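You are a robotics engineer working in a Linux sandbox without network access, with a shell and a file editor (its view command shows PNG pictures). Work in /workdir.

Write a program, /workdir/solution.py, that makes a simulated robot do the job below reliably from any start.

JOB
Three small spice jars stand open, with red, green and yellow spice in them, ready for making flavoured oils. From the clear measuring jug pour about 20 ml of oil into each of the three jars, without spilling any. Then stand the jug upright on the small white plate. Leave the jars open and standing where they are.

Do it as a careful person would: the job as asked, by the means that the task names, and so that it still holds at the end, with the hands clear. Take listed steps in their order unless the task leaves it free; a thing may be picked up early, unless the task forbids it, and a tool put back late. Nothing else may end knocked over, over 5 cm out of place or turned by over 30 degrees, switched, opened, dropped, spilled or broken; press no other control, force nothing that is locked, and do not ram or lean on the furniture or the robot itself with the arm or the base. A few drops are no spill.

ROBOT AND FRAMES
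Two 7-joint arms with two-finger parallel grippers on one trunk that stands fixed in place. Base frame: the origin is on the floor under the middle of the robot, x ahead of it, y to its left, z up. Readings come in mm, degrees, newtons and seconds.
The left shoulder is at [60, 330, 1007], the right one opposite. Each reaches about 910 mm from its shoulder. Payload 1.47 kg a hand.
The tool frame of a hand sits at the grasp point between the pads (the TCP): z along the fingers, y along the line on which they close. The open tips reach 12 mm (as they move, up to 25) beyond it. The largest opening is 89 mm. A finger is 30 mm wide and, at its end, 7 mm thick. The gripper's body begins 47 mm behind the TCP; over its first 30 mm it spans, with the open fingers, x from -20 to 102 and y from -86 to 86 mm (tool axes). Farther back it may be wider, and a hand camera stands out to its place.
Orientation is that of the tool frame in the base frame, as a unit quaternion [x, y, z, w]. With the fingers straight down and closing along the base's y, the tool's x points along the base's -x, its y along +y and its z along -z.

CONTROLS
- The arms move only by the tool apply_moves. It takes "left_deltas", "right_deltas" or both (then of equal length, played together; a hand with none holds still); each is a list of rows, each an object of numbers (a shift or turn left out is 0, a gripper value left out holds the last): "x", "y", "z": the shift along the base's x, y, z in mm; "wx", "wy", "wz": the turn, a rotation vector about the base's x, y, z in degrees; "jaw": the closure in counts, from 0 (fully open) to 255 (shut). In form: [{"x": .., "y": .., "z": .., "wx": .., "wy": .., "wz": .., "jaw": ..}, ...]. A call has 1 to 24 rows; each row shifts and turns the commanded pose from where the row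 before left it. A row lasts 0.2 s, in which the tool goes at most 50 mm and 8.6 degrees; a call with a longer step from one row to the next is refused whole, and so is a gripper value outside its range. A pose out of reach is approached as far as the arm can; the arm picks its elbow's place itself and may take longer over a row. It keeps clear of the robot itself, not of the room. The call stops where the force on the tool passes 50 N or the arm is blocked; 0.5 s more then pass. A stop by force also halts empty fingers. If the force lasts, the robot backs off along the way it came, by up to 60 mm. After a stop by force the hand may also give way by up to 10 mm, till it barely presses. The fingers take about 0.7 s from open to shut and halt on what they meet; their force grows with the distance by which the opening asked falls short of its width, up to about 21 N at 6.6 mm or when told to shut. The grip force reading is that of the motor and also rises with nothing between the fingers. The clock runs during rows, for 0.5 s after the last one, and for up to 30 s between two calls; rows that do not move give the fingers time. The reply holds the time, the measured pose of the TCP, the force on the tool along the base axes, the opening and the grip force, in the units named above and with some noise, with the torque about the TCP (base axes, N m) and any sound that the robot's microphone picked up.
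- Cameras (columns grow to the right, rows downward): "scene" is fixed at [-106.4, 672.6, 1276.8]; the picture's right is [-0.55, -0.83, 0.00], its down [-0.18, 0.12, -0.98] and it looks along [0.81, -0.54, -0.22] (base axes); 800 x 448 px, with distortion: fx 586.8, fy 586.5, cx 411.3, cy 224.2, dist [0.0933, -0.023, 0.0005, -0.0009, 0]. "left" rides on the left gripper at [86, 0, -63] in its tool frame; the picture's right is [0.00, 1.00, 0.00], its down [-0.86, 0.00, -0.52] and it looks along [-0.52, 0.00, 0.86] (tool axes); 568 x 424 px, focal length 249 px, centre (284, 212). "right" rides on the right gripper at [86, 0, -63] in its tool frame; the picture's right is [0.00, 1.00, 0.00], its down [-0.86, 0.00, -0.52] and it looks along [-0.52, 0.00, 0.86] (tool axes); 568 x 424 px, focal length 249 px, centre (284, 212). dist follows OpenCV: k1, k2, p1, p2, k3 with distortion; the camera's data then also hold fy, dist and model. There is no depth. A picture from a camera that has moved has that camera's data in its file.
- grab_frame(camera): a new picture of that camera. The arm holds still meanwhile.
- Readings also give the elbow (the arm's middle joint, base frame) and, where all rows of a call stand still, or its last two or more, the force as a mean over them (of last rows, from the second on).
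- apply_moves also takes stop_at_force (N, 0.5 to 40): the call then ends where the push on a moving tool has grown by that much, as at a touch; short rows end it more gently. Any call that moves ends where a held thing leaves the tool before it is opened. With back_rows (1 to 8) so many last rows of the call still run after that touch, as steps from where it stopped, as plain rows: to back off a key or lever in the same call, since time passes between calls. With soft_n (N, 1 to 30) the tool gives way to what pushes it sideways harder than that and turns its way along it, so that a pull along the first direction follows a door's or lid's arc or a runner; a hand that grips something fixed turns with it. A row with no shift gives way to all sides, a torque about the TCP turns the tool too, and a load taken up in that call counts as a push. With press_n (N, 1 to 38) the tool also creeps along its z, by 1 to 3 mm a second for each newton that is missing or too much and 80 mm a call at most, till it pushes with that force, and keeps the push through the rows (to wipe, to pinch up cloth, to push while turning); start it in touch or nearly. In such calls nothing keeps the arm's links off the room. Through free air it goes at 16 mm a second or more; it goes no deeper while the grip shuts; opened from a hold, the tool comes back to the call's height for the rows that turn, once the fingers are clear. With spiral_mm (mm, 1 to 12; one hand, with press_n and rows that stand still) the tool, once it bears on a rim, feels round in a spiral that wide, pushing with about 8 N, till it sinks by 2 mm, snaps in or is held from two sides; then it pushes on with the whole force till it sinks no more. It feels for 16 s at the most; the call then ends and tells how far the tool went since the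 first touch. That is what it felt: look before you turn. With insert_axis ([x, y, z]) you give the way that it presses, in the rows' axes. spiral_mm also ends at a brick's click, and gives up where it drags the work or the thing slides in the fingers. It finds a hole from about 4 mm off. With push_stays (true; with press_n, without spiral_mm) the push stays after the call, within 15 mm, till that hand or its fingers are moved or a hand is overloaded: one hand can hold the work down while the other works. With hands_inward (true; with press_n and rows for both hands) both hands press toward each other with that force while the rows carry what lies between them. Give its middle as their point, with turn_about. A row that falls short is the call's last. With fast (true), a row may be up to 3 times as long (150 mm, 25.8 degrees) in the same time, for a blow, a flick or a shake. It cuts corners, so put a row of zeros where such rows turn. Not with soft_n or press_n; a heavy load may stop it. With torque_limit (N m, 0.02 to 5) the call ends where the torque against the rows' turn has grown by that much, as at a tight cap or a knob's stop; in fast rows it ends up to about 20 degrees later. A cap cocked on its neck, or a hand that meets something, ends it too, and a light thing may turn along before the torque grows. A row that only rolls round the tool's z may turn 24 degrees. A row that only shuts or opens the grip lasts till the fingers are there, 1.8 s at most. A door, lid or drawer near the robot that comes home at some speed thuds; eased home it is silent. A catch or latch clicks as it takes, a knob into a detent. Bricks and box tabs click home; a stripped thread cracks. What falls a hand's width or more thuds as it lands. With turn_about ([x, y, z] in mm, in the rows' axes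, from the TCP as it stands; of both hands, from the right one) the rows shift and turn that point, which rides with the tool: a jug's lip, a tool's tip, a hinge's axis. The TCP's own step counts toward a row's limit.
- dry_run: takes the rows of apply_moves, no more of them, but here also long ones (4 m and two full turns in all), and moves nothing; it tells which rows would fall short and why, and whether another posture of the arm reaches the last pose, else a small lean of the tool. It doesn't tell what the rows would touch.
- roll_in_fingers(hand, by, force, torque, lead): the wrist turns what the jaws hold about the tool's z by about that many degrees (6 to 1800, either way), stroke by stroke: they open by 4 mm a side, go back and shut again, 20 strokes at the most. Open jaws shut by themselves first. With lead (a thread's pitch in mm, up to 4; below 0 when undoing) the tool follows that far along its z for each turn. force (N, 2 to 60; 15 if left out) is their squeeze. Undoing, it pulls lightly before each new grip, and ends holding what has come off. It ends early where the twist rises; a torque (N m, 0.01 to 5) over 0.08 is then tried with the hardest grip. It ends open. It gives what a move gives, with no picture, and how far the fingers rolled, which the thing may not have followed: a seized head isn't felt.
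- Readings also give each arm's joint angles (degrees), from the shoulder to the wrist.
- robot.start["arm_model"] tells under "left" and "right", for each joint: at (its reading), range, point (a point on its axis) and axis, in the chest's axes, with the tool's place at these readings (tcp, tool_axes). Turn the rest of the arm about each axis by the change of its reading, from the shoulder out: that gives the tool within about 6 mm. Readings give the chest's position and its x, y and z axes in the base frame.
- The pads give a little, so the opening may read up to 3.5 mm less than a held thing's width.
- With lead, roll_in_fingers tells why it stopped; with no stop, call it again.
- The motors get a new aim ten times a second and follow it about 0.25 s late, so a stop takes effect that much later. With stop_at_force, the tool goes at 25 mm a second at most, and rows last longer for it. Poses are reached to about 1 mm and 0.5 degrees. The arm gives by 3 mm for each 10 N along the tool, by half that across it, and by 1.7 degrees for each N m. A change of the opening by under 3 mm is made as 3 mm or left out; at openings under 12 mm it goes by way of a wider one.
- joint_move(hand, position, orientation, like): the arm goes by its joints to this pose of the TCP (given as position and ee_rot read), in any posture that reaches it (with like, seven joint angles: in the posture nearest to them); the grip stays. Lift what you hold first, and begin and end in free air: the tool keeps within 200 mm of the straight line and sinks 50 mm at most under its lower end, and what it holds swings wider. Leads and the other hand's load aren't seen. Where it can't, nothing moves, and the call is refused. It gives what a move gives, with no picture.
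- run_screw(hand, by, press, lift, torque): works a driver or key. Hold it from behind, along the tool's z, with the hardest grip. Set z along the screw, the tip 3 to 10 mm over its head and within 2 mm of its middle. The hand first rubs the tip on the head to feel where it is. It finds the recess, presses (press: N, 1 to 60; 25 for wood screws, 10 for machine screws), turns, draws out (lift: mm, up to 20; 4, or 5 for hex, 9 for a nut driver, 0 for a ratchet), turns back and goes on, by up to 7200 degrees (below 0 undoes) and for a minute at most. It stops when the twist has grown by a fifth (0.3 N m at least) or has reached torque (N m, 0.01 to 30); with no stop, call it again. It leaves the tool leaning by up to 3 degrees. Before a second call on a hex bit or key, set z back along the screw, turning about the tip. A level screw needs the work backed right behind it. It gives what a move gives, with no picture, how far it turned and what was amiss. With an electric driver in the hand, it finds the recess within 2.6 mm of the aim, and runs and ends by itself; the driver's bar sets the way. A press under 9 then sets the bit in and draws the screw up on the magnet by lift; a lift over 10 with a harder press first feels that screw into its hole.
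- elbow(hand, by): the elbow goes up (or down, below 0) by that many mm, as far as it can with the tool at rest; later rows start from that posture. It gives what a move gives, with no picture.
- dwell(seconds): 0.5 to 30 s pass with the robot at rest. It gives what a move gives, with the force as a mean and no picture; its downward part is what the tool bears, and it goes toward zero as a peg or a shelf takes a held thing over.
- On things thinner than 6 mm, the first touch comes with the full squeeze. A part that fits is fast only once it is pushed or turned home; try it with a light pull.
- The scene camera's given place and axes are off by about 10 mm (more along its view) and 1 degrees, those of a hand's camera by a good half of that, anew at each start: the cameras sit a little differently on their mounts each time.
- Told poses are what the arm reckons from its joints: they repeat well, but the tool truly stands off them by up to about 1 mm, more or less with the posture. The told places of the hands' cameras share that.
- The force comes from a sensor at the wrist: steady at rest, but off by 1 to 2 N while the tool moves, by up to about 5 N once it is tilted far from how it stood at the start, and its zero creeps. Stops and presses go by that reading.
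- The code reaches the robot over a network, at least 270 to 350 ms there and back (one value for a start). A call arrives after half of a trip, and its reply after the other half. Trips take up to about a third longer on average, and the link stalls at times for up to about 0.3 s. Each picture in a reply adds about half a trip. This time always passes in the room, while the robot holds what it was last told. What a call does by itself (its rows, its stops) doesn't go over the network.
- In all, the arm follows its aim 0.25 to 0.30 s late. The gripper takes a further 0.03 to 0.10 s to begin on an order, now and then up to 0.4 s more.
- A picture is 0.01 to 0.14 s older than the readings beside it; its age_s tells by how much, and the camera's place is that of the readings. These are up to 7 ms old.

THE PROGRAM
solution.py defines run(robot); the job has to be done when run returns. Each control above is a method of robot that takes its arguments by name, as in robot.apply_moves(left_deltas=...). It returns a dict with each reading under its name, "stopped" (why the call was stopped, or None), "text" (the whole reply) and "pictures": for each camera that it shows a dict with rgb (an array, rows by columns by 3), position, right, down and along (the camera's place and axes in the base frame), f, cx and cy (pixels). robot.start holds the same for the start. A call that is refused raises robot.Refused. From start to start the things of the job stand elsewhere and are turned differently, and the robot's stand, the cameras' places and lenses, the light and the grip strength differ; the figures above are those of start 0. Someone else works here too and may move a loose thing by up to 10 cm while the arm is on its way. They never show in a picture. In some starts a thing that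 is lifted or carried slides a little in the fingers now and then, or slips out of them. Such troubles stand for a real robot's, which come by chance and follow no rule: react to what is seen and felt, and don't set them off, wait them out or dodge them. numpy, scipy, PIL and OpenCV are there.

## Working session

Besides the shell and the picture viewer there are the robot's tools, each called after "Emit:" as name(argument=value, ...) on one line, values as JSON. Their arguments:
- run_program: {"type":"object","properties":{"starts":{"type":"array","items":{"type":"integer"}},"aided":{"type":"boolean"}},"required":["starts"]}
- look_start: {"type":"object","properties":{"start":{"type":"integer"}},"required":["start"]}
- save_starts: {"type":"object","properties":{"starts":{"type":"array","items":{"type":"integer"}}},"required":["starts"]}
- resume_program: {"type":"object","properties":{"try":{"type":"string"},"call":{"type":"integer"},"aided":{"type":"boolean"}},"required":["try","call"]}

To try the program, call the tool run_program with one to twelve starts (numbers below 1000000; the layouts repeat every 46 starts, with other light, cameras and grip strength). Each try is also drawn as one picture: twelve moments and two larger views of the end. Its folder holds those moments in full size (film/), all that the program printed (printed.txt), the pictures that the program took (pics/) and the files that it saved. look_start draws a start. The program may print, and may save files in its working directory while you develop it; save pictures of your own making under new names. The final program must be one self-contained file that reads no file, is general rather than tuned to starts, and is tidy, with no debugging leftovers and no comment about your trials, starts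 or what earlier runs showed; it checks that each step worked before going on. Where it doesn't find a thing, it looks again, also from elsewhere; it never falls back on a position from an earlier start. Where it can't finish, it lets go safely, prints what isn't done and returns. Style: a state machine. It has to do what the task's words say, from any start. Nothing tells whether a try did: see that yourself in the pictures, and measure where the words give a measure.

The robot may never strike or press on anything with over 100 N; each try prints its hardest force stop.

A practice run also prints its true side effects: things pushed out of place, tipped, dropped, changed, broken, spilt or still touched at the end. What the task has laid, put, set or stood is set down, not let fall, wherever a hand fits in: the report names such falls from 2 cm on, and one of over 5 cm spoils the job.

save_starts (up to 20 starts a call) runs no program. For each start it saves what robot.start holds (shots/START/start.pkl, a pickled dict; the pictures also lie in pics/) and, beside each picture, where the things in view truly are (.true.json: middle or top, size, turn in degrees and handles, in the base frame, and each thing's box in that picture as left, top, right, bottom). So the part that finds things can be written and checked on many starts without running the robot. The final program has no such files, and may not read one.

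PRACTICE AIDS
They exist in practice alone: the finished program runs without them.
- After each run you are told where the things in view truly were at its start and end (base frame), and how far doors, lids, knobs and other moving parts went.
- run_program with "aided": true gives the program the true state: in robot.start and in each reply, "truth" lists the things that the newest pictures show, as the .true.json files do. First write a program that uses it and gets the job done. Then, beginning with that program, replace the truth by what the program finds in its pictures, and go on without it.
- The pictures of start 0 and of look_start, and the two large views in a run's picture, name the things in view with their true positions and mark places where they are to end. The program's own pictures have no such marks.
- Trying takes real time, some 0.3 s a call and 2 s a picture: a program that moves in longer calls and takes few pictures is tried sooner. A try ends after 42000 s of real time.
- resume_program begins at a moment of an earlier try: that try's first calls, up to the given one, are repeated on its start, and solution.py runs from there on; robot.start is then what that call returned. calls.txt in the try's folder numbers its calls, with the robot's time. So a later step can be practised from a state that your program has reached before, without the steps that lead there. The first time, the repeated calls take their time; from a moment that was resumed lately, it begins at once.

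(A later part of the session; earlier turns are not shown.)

```bash
cd /workdir && wc -l src/*.py && ls . dev runs 2>/dev/null | head -150
```

```text
   75 src/p0_head.py
  101 src/p1_shapes.py
  198 src/p2_arm.py
  127 src/p3_views.py
  157 src/p4_find.py
  137 src/p5_counter.py
  213 src/p6_plan.py
   75 src/p7_watch.py
  225 src/p8_body.py
  357 src/p9_job.py
 1665 total
.:
aim.py
bak
build.sh
c0.npy
c7.npy
calls.py
dev
inhand.py
lip.py
mkflow.py
mkflow2.py
mkmiss.py
mock.py
mocks.sh
mont.py
obs.py
pics
pours.py
runs
shots
show.py
solution.py
src
start0
summ.py
t1.py
t10.py
t11.py
t12.py
t13.py
t14.py
t15.py
t16.py
t17.py
t18.py
t19.py
t2.py
t20.py
t21.py
t22.py
t23.py
t24.py
t25.py
t26.py
t27.py
t28.py
t29.py
t3.py
t30.py
t31.py
t32.py
t33.py
t34.py
t35.py
t36.py
t4.py
t5.py
t6.py
t7.py
t8.py
t9.py
v

dev:
base.py
dbg.py
dry.py
e1.py
e2.py
e3.py
e4.py
e4c.py
e5.py
e6.py
e7.py
e8.py
ed.py
kin.py
lab.py
miss.py
vis.py

runs:
004_start0
005_start7
006_start0
006_start7
007_start7
008_start7
009_start7
010_start7
011_start7
012_start7
013_start7
014_start7
015_start7
016_start7
017_start7
018_start34
018_start4
019_start1
019_start11
019_start13
019_start16
019_start23
019_start28
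019_start31
019_start32
019_start44
019_start45
019_start5
019_start8
020_start7
021_start1
021_start11
021_start13
021_start7
022_start1
022_start11
022_start13
022_start23
022_start44
022_start7
023_start1
024_start1
025_start1
026_start1
027_start1
028_start11
029_start11
030_start1
031_start11
032_start0
032_start16
032_start2
032_start28
032_start3
032_start31
032_start32
032_start34
032_start4
032_start45
032_start5
032_start8
033_start0
033_start10
033_start12
033_start14
```

```bash
cd /workdir && cat src/p0*.py src/p1*.py src/p2*.py src/p3*.py
```

```text
"""Pour 20 ml of oil from the measuring jug into each spice jar, then stand the jug on the plate.

One hand holds the jug by its handle while the other hand's camera watches the spout. The tilt at
which the oil starts to run tells how much is in the jug, and the jug's shape tells how much
further it has to tilt to give one dose. Lengths are in mm and poses are 4 x 4 matrices.
"""
from collections import namedtuple
from dataclasses import dataclass
from enum import Enum
from itertools import product

import cv2
import numpy as np
from numpy.linalg import inv, norm
from scipy import ndimage
from scipy.optimize import brentq, least_squares, minimize
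from scipy.spatial.distance import cdist
from scipy.spatial.transform import Rotation


# ---------------------------------------------------------------------------------- geometry

def unit(v):
    v = np.asarray(v, float)
    return v / norm(v, axis=-1, keepdims=True)


def pose(position=(0, 0, 0), axes=np.eye(3)):
    result = np.eye(4)
    result[:3, :3], result[:3, 3] = axes, position
    return result


def shift(x=0.0, y=0.0, z=0.0):
    return pose((x, y, z))


def turn(x=0.0, y=0.0, z=0.0):
    """The turn by a rotation vector in degrees."""
    return pose(axes=Rotation.from_rotvec([x, y, z], degrees=True).as_matrix())


def placed(frame, points):
    return np.asarray(points, float) @ frame[:3, :3].T + frame[:3, 3]


def step_between(a, b):
    """The shift and the rotation vector (degrees) from pose a to pose b, along the base's axes."""
    spin = Rotation.from_matrix(b[:3, :3] @ a[:3, :3].T).as_rotvec(degrees=True)
    return b[:3, 3] - a[:3, 3], spin


def ring(radius, z, count):
    angle = np.arange(count) * 2 * np.pi / count
    return np.c_[radius * np.cos(angle), radius * np.sin(angle), np.full(count, float(z))]


def box(xs, ys, zs):
    return np.array([[x, y, z] for x in xs for y in ys for z in zs], float)


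def tilt_of(frame):
    return np.degrees(np.arccos(np.clip(frame[..., 2, 2], -1, 1)))


def yaw_of(frame):
    """The heading of a frame that may be tilted about its own y."""
    return np.degrees(np.arctan2(-frame[..., 0, 1], frame[..., 1, 1]))


def gap_between(balls, others):
    """The least gap between two lists of balls (x, y, z, radius)."""
    return (cdist(balls[:, :3], others[:, :3]) - balls[:, 3:] - others[:, 3]).min(initial=np.inf)


# ------------------------------------------------------------------------ shapes of the things

HANDS = ("left", "right")
OTHER = {"left": "right", "right": "left"}
CAMERA = shift(86, 0, -63) @ turn(y=-31.16) @ turn(z=90)  # axes: right, down, along
JAW_NARROW, JAW_WIDE, JAW_SHUT = 175, 130, 255

# Balls (x, y, z, radius) round the hand, in the tool frame.
HAND_BALLS = np.array([
    [0, 0, 8, 24], [0, 0, -20, 30], [0, 45, -48, 22], [0, -45, -48, 22], [0, 22, -72, 36],
    [0, -22, -72, 36], [0, 15, -115, 42], [0, -15, -115, 42], [0, 0, -155, 45], [0, 0, -200, 45],
    [0, 0, -250, 50], [91, 0, -79, 24], [55, 0, -105, 18], [-42, 0, -95, 26]], float)


def looking(eye, target, heading):
    """The tool pose whose camera looks from eye at target, the picture's top toward heading."""
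    along = unit(np.subtract(target, eye))
    right = unit(np.cross(along, heading))
    return pose(eye, np.c_[right, np.cross(along, right), along]) @ inv(CAMERA)



WORK_AREA = (200, -700), (1120, 680)  # what the arms can reach, as corners in x and y
USUAL_COUNTER_HEIGHT, TALLEST_THING, TAP_HEIGHT = 900.0, 290, 380

# Each spice's hue, how far that may be off, and its saturation.
SPICES = {"red": (2, 12, 0.55), "green": (92, 22, 0.35), "yellow": (37, 7, 0.6)}
JAR_RADIUS, JAR_HEIGHT, SPICE_HEIGHT = 21.5, 100.0, 68.0
# The whole spice, and the part of it over the label.
SPICE = [np.r_[ring(20.5, bottom, 20), ring(20, SPICE_HEIGHT, 20)] for bottom in (1.5, 48)]
PLATE_RADIUS, PLATE_HEIGHT, PLATE_FLOOR = 99.0, 20.0, 7.0
PLATE = [ring(PLATE_RADIUS, PLATE_HEIGHT - 1, 40)]

# The jug's frame: z up its axis from the middle of its base, x toward the handle.
JUG_BODY = np.r_[ring(51, 0, 36), ring(59.5, 145, 36)]
JUG_SPOUT = np.r_[box([-69.5], (-5, 5), [145]), box([-55], (-22, 22), [145]),
                  [[-71, 0, 145], [-58, 0, 120]]]
JUG_HANDLE = [box((59, 98), (-10, 10), (128, 139)), box((90, 102), (-10, 10), (28, 132))]
JUG = [JUG_BODY, JUG_SPOUT] + JUG_HANDLE
POOLS = [np.r_[ring(49, 3, 30), ring(50, depth, 30)] for depth in range(5, 33, 3)]
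LIP, WEIR, WALL_SLOPE = np.array([-71.0, 0, 145]), np.array([-55.9, 0, 120]), 0.055
JUG_BALLS = np.concatenate([ring(43 + 0.058 * z, z, 8) for z in (9, 52, 94, 136)]
                           + [[[0, 0, 12], [-60, 0, 135], [96, 0, 40], [96, 0, 127]]])
JUG_BALLS = np.c_[JUG_BALLS, np.full(len(JUG_BALLS), 14)]

# Weights for the logarithms of red, green and blue. Oil is greenish and so, faintly, is the jug,
# while the stone's pattern nearly cancels.
TINT = np.float32([-0.6, 1, -0.4])
OIL_TINTS = 0.015, 0.045, 0.09, 0.13  # oil lies between the middle two


@dataclass(eq=False)
class Grip:
    tool: np.ndarray  # the tool in the standing jug's frame
    held: np.ndarray  # the lifted jug, which sags, in the tool's frame


# The handle is taken from either side, with one finger inside it. The rim is taken from above,
# only to bring the handle within reach.
BAR = shift(96.5, 0, 88)
HANDLE_GRIPS = [Grip(BAR @ tool, inv(tool) @ turn(y=-1.9) @ inv(BAR))
                for tool in (turn(z=side) @ turn(y=-115) @ shift(z=-16) for side in (90, -90))]
RIM_GRIPS = [Grip(tool, inv(tool))
             for tool in (turn(z=side) @ shift(58, 0, 137) @ turn(y=183) @ turn(z=roll)
                          for side in (90, -90) for roll in (90, -90))]
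GRIPS = HANDLE_GRIPS + RIM_GRIPS


def slide_between(a, b):
    """How far the jug's lip or base lies apart in two poses."""
    return norm(placed(a, [LIP, [0, 0, 0]]) - placed(b, [LIP, [0, 0, 0]]), axis=1).max()


DOSE = 20.0  # ml
POUR_TILTS = 0, 20, 40, 52, 58, 62, 70, 79
LIP_HEIGHTS = 185, 160, 105, 50, 25, 12, 12, 12  # over the jar's mouth, at these tilts


def inner_radius(z):
    return 49.3 + WALL_SLOPE * z


def oil_volume(tilt, front=WEIR[2]):
    """The ml in the tilted jug when the oil has crept up the wall to that height."""
    z = np.arange(2.75, LIP[2], 0.5)
    radius = inner_radius(z)
    surface = (front - z) / np.tan(np.radians(tilt)) - inner_radius(front)
    angle = np.arccos(np.clip(-surface / radius, -1, 1))
    return (radius ** 2 * (angle - np.sin(2 * angle) / 2)).sum() * 0.5 / 1000


def brim_tilt(volume):
    """The tilt at which that much oil is just about to run."""
    return brentq(lambda tilt: oil_volume(tilt) - np.clip(volume, 1, 600), 20, 89)


def pouring(mouth, heading, tilt):
    """The pose of the jug with its lip over a jar's mouth and its handle toward the heading."""
    lip = mouth + [0, 0, np.interp(tilt, POUR_TILTS, LIP_HEIGHTS)]
    return shift(*lip) @ turn(z=heading) @ turn(y=-tilt) @ shift(*-LIP)

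# ------------------------------------------------------------------- kinematics and free ways

Way = namedtuple("Way", "goal poses posture length")


class Arm:
    """The kinematics of one arm, worked out for many postures (rows of radians) at once."""

    JOINT_EASE = np.array([1, 1, 0.4, 1, 1, 1, 1])
    WRIST_SEEDS = np.radians([[0, 30], [0, -35], [80, 65], [-80, 65], [70, -55], [-70, -55]])

    def __init__(self, start, hand):
        model, chest = start["arm_model"][hand], np.array(start["chest position"])
        self.home = np.radians(model["at"])
        self.low, self.high = np.radians(np.array(model["range"]) + [5, -5]).T
        self.points, self.axes = np.array(model["point"]) + chest, unit(model["axis"])
        tool_axes = Rotation.from_matrix(np.array(model["tool_axes"]).T).as_matrix()
        self.tool = pose(np.array(model["tcp"]) + chest, tool_axes)
        self.cross = np.cross(np.eye(3), self.axes[:, None])
        self.shoulder = self.points[0]
        self.low[3] = np.radians(36)  # the elbow stays bent

    def forward(self, q):
        """The tool's poses, and a point on each joint's axis with that axis."""
        angle = (np.atleast_2d(q) - self.home)[..., None, None]
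        turns = (np.eye(3) + np.sin(angle) * self.cross
                 + (1 - np.cos(angle)) * (self.cross @ self.cross))
        frame = np.tile(np.eye(4), (len(turns), 1, 1))
        points, axes = np.empty((2, len(turns), 7, 3))
        rot, origin = frame[:, :3, :3], frame[:, :3, 3]
        for i in range(7):
            points[:, i], axes[:, i] = rot @ self.points[i] + origin, rot @ self.axes[i]
            rot = rot @ turns[:, i]
            origin = points[:, i] - rot @ self.points[i]
        frame[:, :3, :3], frame[:, :3, 3] = rot, origin
        return frame @ self.tool, points, axes

    def solve(self, goals, seeds, rounds=40, ease=np.ones(7), wrap=False):
        """Postures near the seeds that put the tool at the goals, and which of them do."""
        q, done = np.array(seeds, float), np.zeros(len(seeds), bool)
        for _ in range(rounds):
            busy = np.flatnonzero(~done)
            if not len(busy):
                break
            tool, points, axes = self.forward(q[busy])
            lack = goals[busy, :3, :3] @ tool[:, :3, :3].transpose(0, 2, 1)
            sine = (lack - lack.transpose(0, 2, 1))[:, [2, 0, 1], [1, 2, 0]] / 2
            size = norm(sine, axis=1) + 1e-12
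            spin = np.arctan2(size, (np.trace(lack, axis1=1, axis2=2) - 1) / 2) / size
            error = np.c_[(goals[busy, :3, 3] - tool[:, :3, 3]) / 300, sine * spin[:, None]]
            done[busy] = np.abs(error).max(1) < 2e-3
            lever = np.cross(axes, tool[:, None, :3, 3] - points) / 300
            jacobian = np.concatenate([lever, axes], 2) * ease[:, None]
            square = jacobian.transpose(0, 2, 1) @ jacobian + 2e-3 * np.eye(6)
            change = (jacobian @ np.linalg.solve(square, error[..., None]))[..., 0] * ease
            q[busy] += change / np.maximum(1, np.abs(change).max(1, keepdims=True) / 0.4)
            if wrap:
                q[:, 6] = np.where(np.abs(q[:, 6]) > np.pi, -q[:, 6], q[:, 6])
            q = np.clip(q, self.low, self.high)
        return q, done

    def postures(self, goals):
        """Elbow-up postures for the goals: the goal's index for each, and the posture."""
        goals = np.asarray(goals)
        index = np.repeat(np.arange(len(goals)), len(self.WRIST_SEEDS))
        goals = goals[index]
        wrist = goals[:, :3, 3] - 247 * goals[:, :3, 2] - self.shoulder
        seeds = np.tile(np.radians([0, 0, 0, 105, 0, 0, 0]), (len(index), 1))
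        seeds[:, 0] = np.arctan2(wrist[:, 1], np.maximum(wrist[:, 0], 80)) * self.axes[0, 2]
        seeds[:, 4:6] = np.resize(self.WRIST_SEEDS, (len(index), 2))
        tool, _, axes = self.forward(seeds)
        have, want = tool[:, :3, 0], goals[:, :3, 0]
        seeds[:, 6] = np.arctan2((np.cross(have, want) * axes[:, 6]).sum(1), (have * want).sum(1))
        near = norm(wrist, axis=1) < 730
        q, done = self.solve(goals[near], seeds[near], 30, self.JOINT_EASE, wrap=True)
        index, q = index[near][done], q[done]
        distinct = np.unique(np.c_[index, np.round(q / 0.6)], axis=0, return_index=True)[1]
        return index[distinct], q[distinct]

    def strain(self, q):
        """How awkward postures are: the elbow swung aside, the wrist wound up, joints near ends."""
        room = np.minimum(q - self.low, self.high - q)
        return q ** 2 @ [0.05, 0, 1, 0, 0.2, 0, 0.05] + (np.clip(1 - room / 0.3, 0, 1) ** 2).sum(-1) * 3

    def balls(self, q, on_tool):
        """Centres and radii of balls round the links (the first 9) and round what the tool bears."""
        tool, points, _ = self.forward(q)
        shoulder, upper, elbow, wrist = points[:, [0, 2, 3, 4]].transpose(1, 0, 2)
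        links = [shoulder - [0, 0, 130], shoulder, (shoulder + upper) / 2, elbow]
        links += [elbow + (wrist - elbow) * part for part in (0.25, 0.45, 0.63, 0.8, 1)]
        borne = on_tool[:, :3] @ tool[:, :3, :3].transpose(0, 2, 1) + tool[:, None, :3, 3]
        radii = np.r_[80, 105, 85, 105, 90, 75, 72, 75, 82, on_tool[:, 3]]
        return np.concatenate([np.stack(links, 1), borne], 1), radii

    def ball_list(self, q, on_tool):
        centres, radii = self.balls(q, on_tool)
        return np.c_[centres.reshape(-1, 3), np.tile(radii, len(centres))]


class Space:
    """What one arm, with the balls on its tool, has to keep clear of."""

    MAST = np.array([[-55, 0, z, 50] for z in range(820, 1600, 70)], float)

    def __init__(self, arm, on_tool, distance, other_arm=np.empty((0, 4))):
        self.arm, self.on_tool, self.distance = arm, on_tool, distance
        self.fixed = np.r_[self.MAST, other_arm]

    def clearance(self, q):
        centres, radii = self.arm.balls(q, self.on_tool)
        gap = self.distance(centres)
        squares = ((centres ** 2).sum(2)[..., None] + (self.fixed[:, :3] ** 2).sum(1)
                   - 2 * centres @ self.fixed[:, :3].T)
        gap = np.minimum(gap, (np.sqrt(np.abs(squares)) - self.fixed[:, 3]).min(2))
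        own = norm(centres[:, 9:, None] - centres[:, None, :5], axis=3) - radii[:5]
        gap[:, 9:] = np.minimum(gap[:, 9:], own.min(2))
        return (gap - radii)[:, 2:].min(1)

    def travel(self, q, goals, margin):
        """Go straight from each posture to its goal, as rows do: last postures, least gaps.

        A way is given up where its gap falls under the margin or the arm cannot follow.
        """
        q = np.array(q)
        starts = self.arm.forward(q)[0]
        moves = goals[:, :3, 3] - starts[:, :3, 3]
        spins = goals[:, :3, :3] @ starts[:, :3, :3].transpose(0, 2, 1)
        spins = Rotation.from_matrix(spins).as_rotvec(degrees=True)
        steps = np.floor(np.maximum(norm(moves, axis=1) / 35, norm(spins, axis=1) / 8)) + 1
        least = np.full(len(q), np.inf)
        for step in range(1, int(steps.max(initial=0)) + 1):
            busy = np.flatnonzero((step <= steps) & (least >= margin))
            if not len(busy):
                break
            part = step / steps[busy, None]
            aims = starts[busy]
            aims[:, :3, 3] += part * moves[busy]
            spin = Rotation.from_rotvec(part * spins[busy], degrees=True).as_matrix()
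            aims[:, :3, :3] = spin @ aims[:, :3, :3]
            after, done = self.arm.solve(aims, q[busy], 10)
            done &= np.abs(after - q[busy]).max(1) < 0.6
            gap = np.where(done, self.clearance(after), -np.inf)
            q[busy], least[busy] = after, np.minimum(least[busy], gap)
        return q, least

    def rate(self, q, strokes, margin=12.0):
        """Follow each stroke (a list of poses) from its posture: the postures passed, the cost.

        The cost grows with strain and with nearness to things, and is infinite where it fails.
        """
        q, least, trail = np.array(q), self.clearance(q), []
        for goals in strokes.transpose(1, 0, 2, 3):
            busy = np.flatnonzero(least >= margin)
            if len(busy):
                q[busy], gap = self.travel(q[busy], goals[busy], margin)
                least[busy] = np.minimum(least[busy], gap)
            trail.append(q.copy())
        trails = np.stack(trail, 1)
        cost = self.arm.strain(trails).max(1) + np.clip(40 - least, 0, 40) / 20
        return trails, np.where(least >= margin, cost, np.inf)

    def ways(self, q, goals, rng, level=False, detours=1, margin=20.0, tries=200):
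        """Ways from posture q to the goals, over random poses in between.

        With level, the poses in between differ from the start by a turn about the vertical only.
        """
        nodes = [Way(None, [], q, 0.0)]
        leave = min(margin, self.clearance(q)[0] - 3)

        def extend(parents, targets, labels):
            before = np.array([parent.posture for parent in parents])
            need = np.array([margin if parent.poses else leave for parent in parents])
            after, least = self.travel(before, np.array(targets), need)
            good = (least >= need) & (self.clearance(after) >= margin)
            return [Way(labels[k], parents[k].poses + [targets[k]], after[k],
                        parents[k].length + norm(after[k] - before[k]) + 0.5)
                    for k in np.flatnonzero(good)]

        for _ in range(detours):
            easy_first = np.argsort(self.arm.strain(np.array([node.posture for node in nodes])))
            ranks = (len(nodes) * rng.random(tries // 3) ** 3).astype(int)
            parents = [nodes[k] for k in easy_first[ranks]]
            targets = self.arm.forward([parent.posture for parent in parents])[0]
            for target in targets:
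                move, spin = step_between(target, goals[rng.integers(len(goals))])
                wild, part = rng.uniform(0.1, 1), max(0, rng.uniform(-0.3, 1))
                spin = spin * part + rng.normal(size=3) * wild * [30, 30, 80]
                place = target[:3, 3] + move * part + rng.normal(size=3) * wild * [110, 130, 50]
                target[:] = turn(*(spin * [0, 0, 1] if level else spin)) @ target
                target[:3, 3] = place + [0, 0, 50 * wild]
            nodes += extend(parents, targets, [None] * len(parents))
        pairs = [(nodes[0], k) for k in range(len(goals))]
        pairs += [(nodes[1 + k // len(goals)], k % len(goals))
                  for k in rng.permutation((len(nodes) - 1) * len(goals))[:tries]]
        parents, labels = zip(*pairs)
        return extend(parents, [goals[k] for k in labels], labels)



# ---------------------------------------------------------------------------------- pictures

def blur(image, sigma):
    return cv2.GaussianBlur(np.asarray(image, np.float32), (0, 0), sigma)


def sample(image, pixels):
    """The image's values at pixels (..., 2), and zero outside it."""
    where = np.asarray(pixels, np.float32)
    values = cv2.remap(np.asarray(image, np.float32), where.reshape(-1, where.shape[-2], 2), None,
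                       cv2.INTER_LINEAR)
    return values.reshape(where.shape[:-1] + image.shape[2:])


def grain(gray, fine, coarse):
    """The pattern of a picture, whatever its local brightness and contrast."""
    detail = blur(gray, fine) - blur(gray, coarse)
    return detail / np.sqrt(blur(detail ** 2, coarse) + 2.0)


class Grid:
    """Square cells over the counter; rows run along x and columns along y."""

    def __init__(self, low, high, size):
        self.low, self.size = np.array(low, float), size
        axes = [np.arange(a, b, size) for a, b in zip(low, high)]
        self.places = np.stack(np.meshgrid(*axes, indexing="ij"), -1).astype(np.float32)

    def at(self, z):
        return np.dstack([self.places, np.full(self.places.shape[:2], z, np.float32)])

    def pixels(self, places):
        return ((np.asarray(places)[..., :2] - self.low) / self.size)[..., ::-1]


class Sight:
    """A picture of some size into which points can be projected."""

    def cover(self, parts):
        """The pixels that convex parts, given by their corners, cover."""
        mask = np.zeros(self.size, np.uint8)
        for part in parts:
            cv2.fillConvexPoly(mask, cv2.convexHull(self.project(part).round().astype(np.int32)), 1)
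        return mask > 0


class View(Sight):
    """A picture of a hand's camera. The mounts, shared by all views, correct its told pose."""

    def __init__(self, picture, hand, opening, mounts):
        axes = np.c_[picture["right"], picture["down"], picture["along"]]
        self.told = pose(picture["position"], Rotation.from_matrix(axes).as_matrix())
        self.hand, self.opening, self.mounts = hand, opening, mounts
        self.rgb = np.asarray(picture["rgb"], np.uint8)
        self.size = self.rgb.shape[:2]
        self.gray = cv2.cvtColor(self.rgb, cv2.COLOR_RGB2GRAY).astype(np.float32)
        self.tint = np.log(blur(self.rgb, 0.8) + 5) @ TINT
        self.focal, self.centre = picture["f"], np.array([picture["cx"], picture["cy"]]) - 0.5

    @property
    def frame(self):
        return self.told @ self.mounts[self.hand]

    def project(self, points):
        frame = self.frame
        local = (points - frame[:3, 3]) @ frame[:3, :3]
        pixels = self.centre + self.focal * local[..., :2] / np.maximum(local[..., 2:], 1)
        return np.clip(pixels, -9999, 9999)

    def on_level(self, pixels, z):
        frame = self.frame
        rays = np.c_[(pixels - self.centre) / self.focal, np.ones(len(pixels))] @ frame[:3, :3].T
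        return frame[:3, 3] + rays * (z - frame[2, 3]) / rays[:, 2:]

    def clear(self, hidden_by=()):
        """1 where neither the hand's own fingers nor the given parts are in the way."""
        tool, inner = self.told @ inv(CAMERA), self.opening / 2 - 2
        finger = np.r_[box((-18, 18), (inner, inner + 16), (-14, 31 - inner / 3))]
        link = np.r_[box((-20, 20), (inner, inner + 20), [-8]),
                     box((-20, 20), (8, inner / 2 + 66), [-50])]
        parts = [placed(tool, part * [1, side, 1]) for part in (finger, link) for side in (1, -1)]
        parts.append(placed(tool, box((-22, 24), (-40, 40), [-44])))
        return np.float32(~self.cover(parts + list(hidden_by)))


def landmarks(view, level):
    """Distinct specks of the counter: their pixels, and how they look from above."""
    grid = Grid(*WORK_AREA, 1.5)
    pixels = view.project(grid.at(level))
    seen = cv2.erode(np.uint8(sample(view.clear(), pixels) > 0.99), np.ones((9, 9)))
    keys, looks = cv2.SIFT_create(1200).detectAndCompute(np.uint8(sample(view.gray, pixels)), seen)
    places = grid.low + grid.size * np.array([key.pt[::-1] for key in keys]).reshape(-1, 2)
    return places, view.project(np.c_[places, np.full(len(places), level)]), looks


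def calibrate(views, level):
    """Set the cameras' mounts so that all views agree on the counter, and give its height.

    Gives None where the views have too little in common.
    """
    marks, pairs, mounts = [landmarks(view, level) for view in views], [], views[0].mounts
    for i, j in zip(*np.triu_indices(len(views), 1)):
        (places_a, pixels_a, looks_a), (places_b, pixels_b, looks_b) = marks[i], marks[j]
        if min(len(places_a), len(places_b)) < 10:
            continue
        found = np.array([(best.queryIdx, best.trainIdx)
                          for best, second in cv2.BFMatcher().knnMatch(looks_a, looks_b, k=2)
                          if best.distance < 0.72 * second.distance
                          and norm(places_a[best.queryIdx] - places_b[best.trainIdx]) < 70])
        if len(found) >= 10:
            a, b = found[::1 + len(found) // 80].T
            pairs.append((views[i], pixels_a[a], views[j], pixels_b[b]))
    if len(pairs) < len(views):
        return None

    def misfit(x):
        for hand, offset in zip(HANDS, x[:12].reshape(2, 6)):
            mounts[hand] = shift(*offset[:3]) @ turn(*offset[3:] / 8)
        gaps = [(a.on_level(pixels_a, x[12]) - b.on_level(pixels_b, x[12]))[:, :2].ravel()
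                for a, pixels_a, b, pixels_b in pairs]
        return np.concatenate(gaps + [x[:12] / 10])

    rough = least_squares(misfit, np.r_[np.zeros(12), level], loss="soft_l1", ftol=1e-4).x
    fine = least_squares(misfit, rough, loss="cauchy", ftol=1e-5).x
    return fine[12] if np.median(np.abs(misfit(fine))) < 1.5 else None
```

```bash
cd /workdir && cat src/p7*.py src/p8*.py
```

```text
# ------------------------------------------------------------------------- watching the spout

def aligned(old, new, where):
    """The old view's picture, laid over the new one where the arm has given a little."""
    before, now = grain(old.gray, 1.5, 4), grain(new.gray, 1.5, 4)
    slopes = np.dstack(np.gradient((before + now) / 2)[::-1])
    move = np.linalg.lstsq(slopes[where], (before - now)[where], rcond=None)[0]
    return cv2.warpAffine(old.rgb, np.c_[np.eye(2), move], new.size[::-1], borderMode=cv2.BORDER_REPLICATE)


class Spout:
    """The tilted jug, in a view from where an earlier one shows the bare background."""

    HAND = [box((-22, 22), (-26, 26), (-20, 28)), box((-40, 40), (-70, 70), (-160, -28)),
            box((40, 112), (-26, 26), (-115, -52))]

    def __init__(self, view, background, tool, held):
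        self.view, self.tool = view, tool
        clear = view.clear(moved(self.HAND, tool)) > 0
        jug = view.cover(moved(JUG, tool @ held))
        now, before = blur(view.rgb, 0.8) + 5, blur(aligned(background, view, clear & ~jug), 0.8) + 5
        before *= np.median((now / before)[clear & ~jug], axis=0)
        veiled = 0.6 * before + np.median((now - 0.6 * before)[clear & jug], axis=0).clip(10)
        change, expected = np.log(now / before), np.log(veiled / before)
        power = self.likeness(expected, expected)
        self.haze = np.clip(self.likeness(change, expected) / (power + 1e-4), -1, 1.3)
        self.sure = clear * (power / (power + 4e-4))
        self.green = (change - 0.7 * expected) @ TINT

    @staticmethod
    def likeness(a, b):
        """The local product of two changes, in which shadows count for little."""
        return blur((a * b).mean(2), 1.3) - 0.93 * blur(a.mean(2), 1.3) * blur(b.mean(2), 1.3)

    def fit(self, held):
        """The jug's pose in the tool's frame, given how it was held, and how clear its outline is."""
        def slid(x):
            return held @ BAR @ shift(*x[:3]) @ turn(x[3], 0, 0) @ inv(BAR)

        def score(x):
            doubt = 0.003 * np.log1p((x / [0.7, 4, 4, 3]) ** 2) + (x / [30, 160, 160, 110]) ** 2
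            return edges.contrast(moved(JUG[:2], self.tool @ slid(x))) - doubt.sum()

        x = np.zeros(4)
        for width in (9.0, 4.0, 2.0):
            edges = Silhouettes([self.view], [self.haze], [self.sure], width)
            x, contrast = climb(score, x, width * np.array([0.2, 0.7, 0.7, 0.5]))
        return slid(x), contrast

    def front(self, held):
        """How far up the wall the pool is seen to have crept. Its thin edge does not show."""
        jug, fronts = self.tool @ held, np.arange(45.0, 130)
        up, out = jug[2, :3], ring(1, 0, 180)[70:111, :2]
        levels, rise = up[2] * fronts - up[0] * inner_radius(fronts), out @ up[:2]
        z = (levels[:, None] - inner_radius(0) * rise) / (up[2] + WALL_SLOPE * rise)
        shores = np.dstack([out * inner_radius(z)[..., None], z])
        oil = blur(np.clip(self.green / 0.07, 0, 1), 1.2)
        wet = np.array([sample(oil, self.view.project(placed(jug, shores + [0, aside, 0]))).mean(1)
                        for aside in np.arange(-6, 7, 1.5)])
        steps = wet[:, :-4] - wet[:, 4:]
        weights = np.maximum(steps - 0.8 * steps.max(), 1e-9).sum(0)
        return np.average(fronts[2:-2], weights=weights)

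    def groove(self, held):
        """How green the spout is along its middle, and along lines to either side."""
        lines = np.linspace(WEIR, LIP, 30)[3:-4, None] + np.arange(-13, 14)[:, None] * [0, 1, 0]
        return np.median(sample(self.green, self.view.project(placed(self.tool @ held, lines))), 0)


def ridge(profile):
    """How far a narrow or a wide band stands out near the middle of a profile."""
    profile = ndimage.uniform_filter1d(profile, 3)
    return max(np.max(profile[k:-k] - np.maximum(profile[:-2 * k], profile[2 * k:])) for k in (6, 11))


# --------------------------------------------------------------------------------- the robot

class Trouble(Exception):
    """A step did not work."""


def required(found, what):
    if found is None:
        raise Trouble(f"{what} was not found")
    return found


class Body:
    """The robot with its last readings, what its hands bear and their ways out of tight places."""

    BRISK, GENTLE, SLOW, FEELING = (40, 8), (22, 5), (12, 3), (1.2, 1)  # mm and degrees a row

    def __init__(self, robot):
        self.robot, self.readings = robot, robot.start
        self.arms = {hand: Arm(robot.start, hand) for hand in HANDS}
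        self.mounts = {hand: np.eye(4) for hand in HANDS}
        self.held = dict.fromkeys(HANDS)  # the jug's pose in the frame of the tool that holds it
        self.way_out = {hand: [] for hand in HANDS}
        self.rng = np.random.default_rng(0)

    def tool(self, hand):
        axes = Rotation.from_quat(self.readings[hand + "_ee_rot"]).as_matrix()
        return pose(self.readings[hand + "_position"], axes)

    def posture(self, hand):
        return np.radians(self.readings[hand + "_joint angles"])

    def opening(self, hand):
        return self.readings[hand + "_grip_width"]

    def load(self, hand):
        return HAND_BALLS if self.held[hand] is None else with_jug(self.held[hand])

    def balls(self, hand):
        return self.arms[hand].ball_list(self.posture(hand), self.load(hand))

    def view(self, hand, reply):
        return View(reply["pictures"][hand], hand, self.opening(hand), self.mounts)

    def look(self, hand):
        return self.view(hand, self.robot.grab_frame(camera=hand))

    def wait(self, seconds):
        self.readings = self.robot.dwell(seconds=seconds)

    def weight(self, hand):
        self.wait(1.0)
        return -self.readings[hand + "_mean force"][2]

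    def play(self, hand, rows, **options):
        """Run the rows, and give why they were stopped, or None."""
        for first in range(0, len(rows), 24):
            options[hand + "_deltas"] = rows[first:first + 24]
            self.readings = self.robot.apply_moves(**options)
            if self.readings["stopped"]:
                break
        return self.readings["stopped"]

    @staticmethod
    def rows(poses, pace):
        """The rows that lead straight from each pose to the next."""
        result = []
        for a, b in zip(poses, poses[1:]):
            move, spin = step_between(a, b)
            count = int(max(norm(move) / pace[0], norm(spin) / pace[1])) + 1
            step = (np.r_[move, spin] / count).tolist()
            result += [dict(zip(("x", "y", "z", "wx", "wy", "wz"), step)) for _ in range(count)]
        return result

    def set_jaw(self, hand, jaw):
        self.play(hand, [{"jaw": jaw}])

    def move(self, hand, goals, pace=None, origin=None):
        """Go through the goals, from the origin if the hand was last sent there."""
        pace = pace or (self.BRISK if self.held[hand] is None else self.GENTLE)
        origin = self.tool(hand) if origin is None else origin
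        stopped = self.play(hand, self.rows([origin, *goals], pace))
        move, spin = step_between(self.tool(hand), goals[-1])
        if stopped or norm(move) > 8 or norm(spin) > 3:
            raise Trouble(f"the {hand} hand did not get where it was sent ({stopped or 'fell short'})")

    def enter(self, hand, goal):
        """Go in among the things, and remember the way out."""
        self.way_out[hand].insert(0, self.tool(hand))
        self.move(hand, [goal], self.SLOW)

    def leave(self, hand):
        goals, self.way_out[hand] = self.way_out[hand], []
        if goals:
            self.move(hand, goals, self.SLOW)

    def slip_out(self, hand):
        """Leave the jug. If it comes along on a finger, put it back and leave lower down."""
        goals = np.array(self.way_out[hand])
        self.move(hand, goals[:1], self.SLOW)
        empty = self.weight(hand)
        self.leave(hand)
        if self.weight(hand) - empty > 1.3:
            self.move(hand, [*goals[::-1], *shift(z=-10) @ goals], self.SLOW)

    def lower(self, hand, depth):
        """Sink by up to that depth, and tell whether something was touched on the way."""
        rows = self.rows([np.eye(4), shift(z=-depth)], self.FEELING)
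        return bool(self.play(hand, rows, stop_at_force=3.5))

    def reach(self, hand, strokes, far, near=None, dislike=0.0, avoid=np.empty((0, 4))):
        """Go to the first pose of the best stroke that the arm can follow, and give its index.

        far is the distance function for the way there, and near the space for the stroke. Gives
        None, without moving, where there is no way.
        """
        arm, others = self.arms[hand], self.balls(OTHER[hand])
        far = Space(arm, self.load(hand), far, others)
        near = near or far
        near = Space(arm, near.on_tool, near.distance, np.r_[others, avoid])
        dislike = dislike + np.zeros(len(strokes))
        costs, allowed = dislike.copy(), np.isfinite(dislike)
        if allowed.any():
            costs[allowed] += least_costs(near, strokes[allowed])
        ranking, options = np.argsort(costs)[:np.isfinite(costs).sum()], []
        for detours in (1, 2, 4, 8) if len(ranking) else ():
            picks = ranking[:8 * detours]
            ways = far.ways(self.posture(hand), strokes[picks, 0], self.rng,
                            self.held[hand] is not None, detours)
            if ways:
                index = picks[[way.goal for way in ways]]
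                rated = near.rate([way.posture for way in ways], strokes[index])[1] + dislike[index]
                options += [(cost + 0.3 * way.length, k, way)
                            for cost, k, way in zip(rated, index, ways) if np.isfinite(cost)]
                if rated.min() < costs.min() + detours:
                    break
        if not options:
            return None
        _, chosen, way = min(options, key=lambda option: option[0])
        self.move(hand, way.poses)
        return chosen


class Pourer:
    """One hand that tilts the jug over a jar, and the other that watches it."""

    LAST_TILT, RUN_UP = 86.0, 2.4
    EARLY_OIL = 2.0  # ml that are on their way by the time that the oil is seen to run

    def __init__(self, body, hand, mouth, heading, background, check):
        self.body, self.hand, self.mouth, self.heading = body, hand, mouth, heading
        self.background, self.check, self.first_held = background, check, body.held[hand]
        self.asked, self.sent = 0.0, body.tool(hand)
        self.front, self.has_run, self.dry_grooves = 0.0, False, []

    @property
    def tilt(self):
        return tilt_of(self.body.tool(self.hand) @ self.body.held[self.hand])

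    def tool_at(self, tilt):
        return pouring(self.mouth, self.heading, tilt) @ inv(self.body.held[self.hand])

    def tilt_through(self, tilts, degrees_a_row):
        if tilts[-1] > self.LAST_TILT:
            raise Trouble("the jug cannot be tilted any further")
        self.body.way_out[self.hand] = [self.tool_at(passed) for passed in POUR_TILTS[::-1]
                                        if passed <= self.asked]
        goals = [self.tool_at(tilt) for tilt in tilts]
        self.body.move(self.hand, goals, (Body.SLOW[0], degrees_a_row), self.sent)
        self.asked, self.sent = tilts[-1], goals[-1]

    def rock_to(self, tilt):
        """Take a run-up to that tilt: in short steps the joints stick, and so does the oil."""
        self.tilt_through([min(self.asked, tilt - self.RUN_UP), tilt], 0.85)
        self.body.wait(1.0)
        self.observe()

    def observe(self):
        """See where the oil is, and bring the lip back over the jar if the jug has slid."""
        view, held = self.body.look(OTHER[self.hand]), self.body.held[self.hand]
        self.check(view)
        spout = Spout(view, self.background, self.body.tool(self.hand), held)
        fitted, contrast = spout.fit(held)
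        if contrast > 0.09 and norm(placed(fitted, LIP) - placed(held, LIP)) > 2:
            self.body.held[self.hand] = held = fitted
            if slide_between(held, self.first_held) > 30:
                raise Trouble("the jug has slid too far in the fingers")
            self.tilt_through([self.asked], 3)
        self.front, groove = spout.front(held), spout.groove(held)
        if not self.has_run:
            dry = np.median(self.dry_grooves[-4:] or [groove], axis=0)
            self.has_run = self.front > 95 and ridge(groove - dry) > 0.018
            self.dry_grooves.append(groove)

    def aim(self):
        """Bring the lip down over the jar."""
        for tilts in (POUR_TILTS[:3], POUR_TILTS[3:5]):
            self.check(self.body.look(OTHER[self.hand]))
            self.tilt_through(tilts, 3)
        self.observe()

    def find_volume(self):
        """Tilt until the oil just runs, and give the ml that were in the jug."""
        tilts, fronts = [], []
        while not self.has_run:
            tilts.append(self.tilt)
            fronts.append(self.front)
            if len(fronts) > 8 and 98 < np.median(fronts[-3:]) < np.median(fronts[-8:-5]) + 1:
                return oil_volume(tilts[-7])  # the pool has stopped growing, so it runs off unseen
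            self.rock_to(self.asked + np.interp(self.front, [70, 90, 100, 106], [4, 1.4, 0.6, 0.35]))
        return oil_volume((tilts[-1] + self.tilt) / 2) + self.EARLY_OIL

    def drain_to(self, volume):
        """Tilt on until that much is left in the jug, let it run out, and give what is left."""
        goal, tilts = brim_tilt(volume), []
        if goal - self.tilt > 5:
            self.tilt_through([self.asked + brim_tilt(volume + DOSE) - 1.5 - self.tilt], 1.5)
            self.observe()
        self.tilt_through([self.asked + goal - 0.5 - self.tilt], 0.2)
        self.observe()
        for _ in range(4):
            self.rock_to(self.asked + (goal - self.tilt) * (0.5 if tilts else 1))
            tilts.append(self.tilt)
        return oil_volume(np.mean(tilts[1:]))
```

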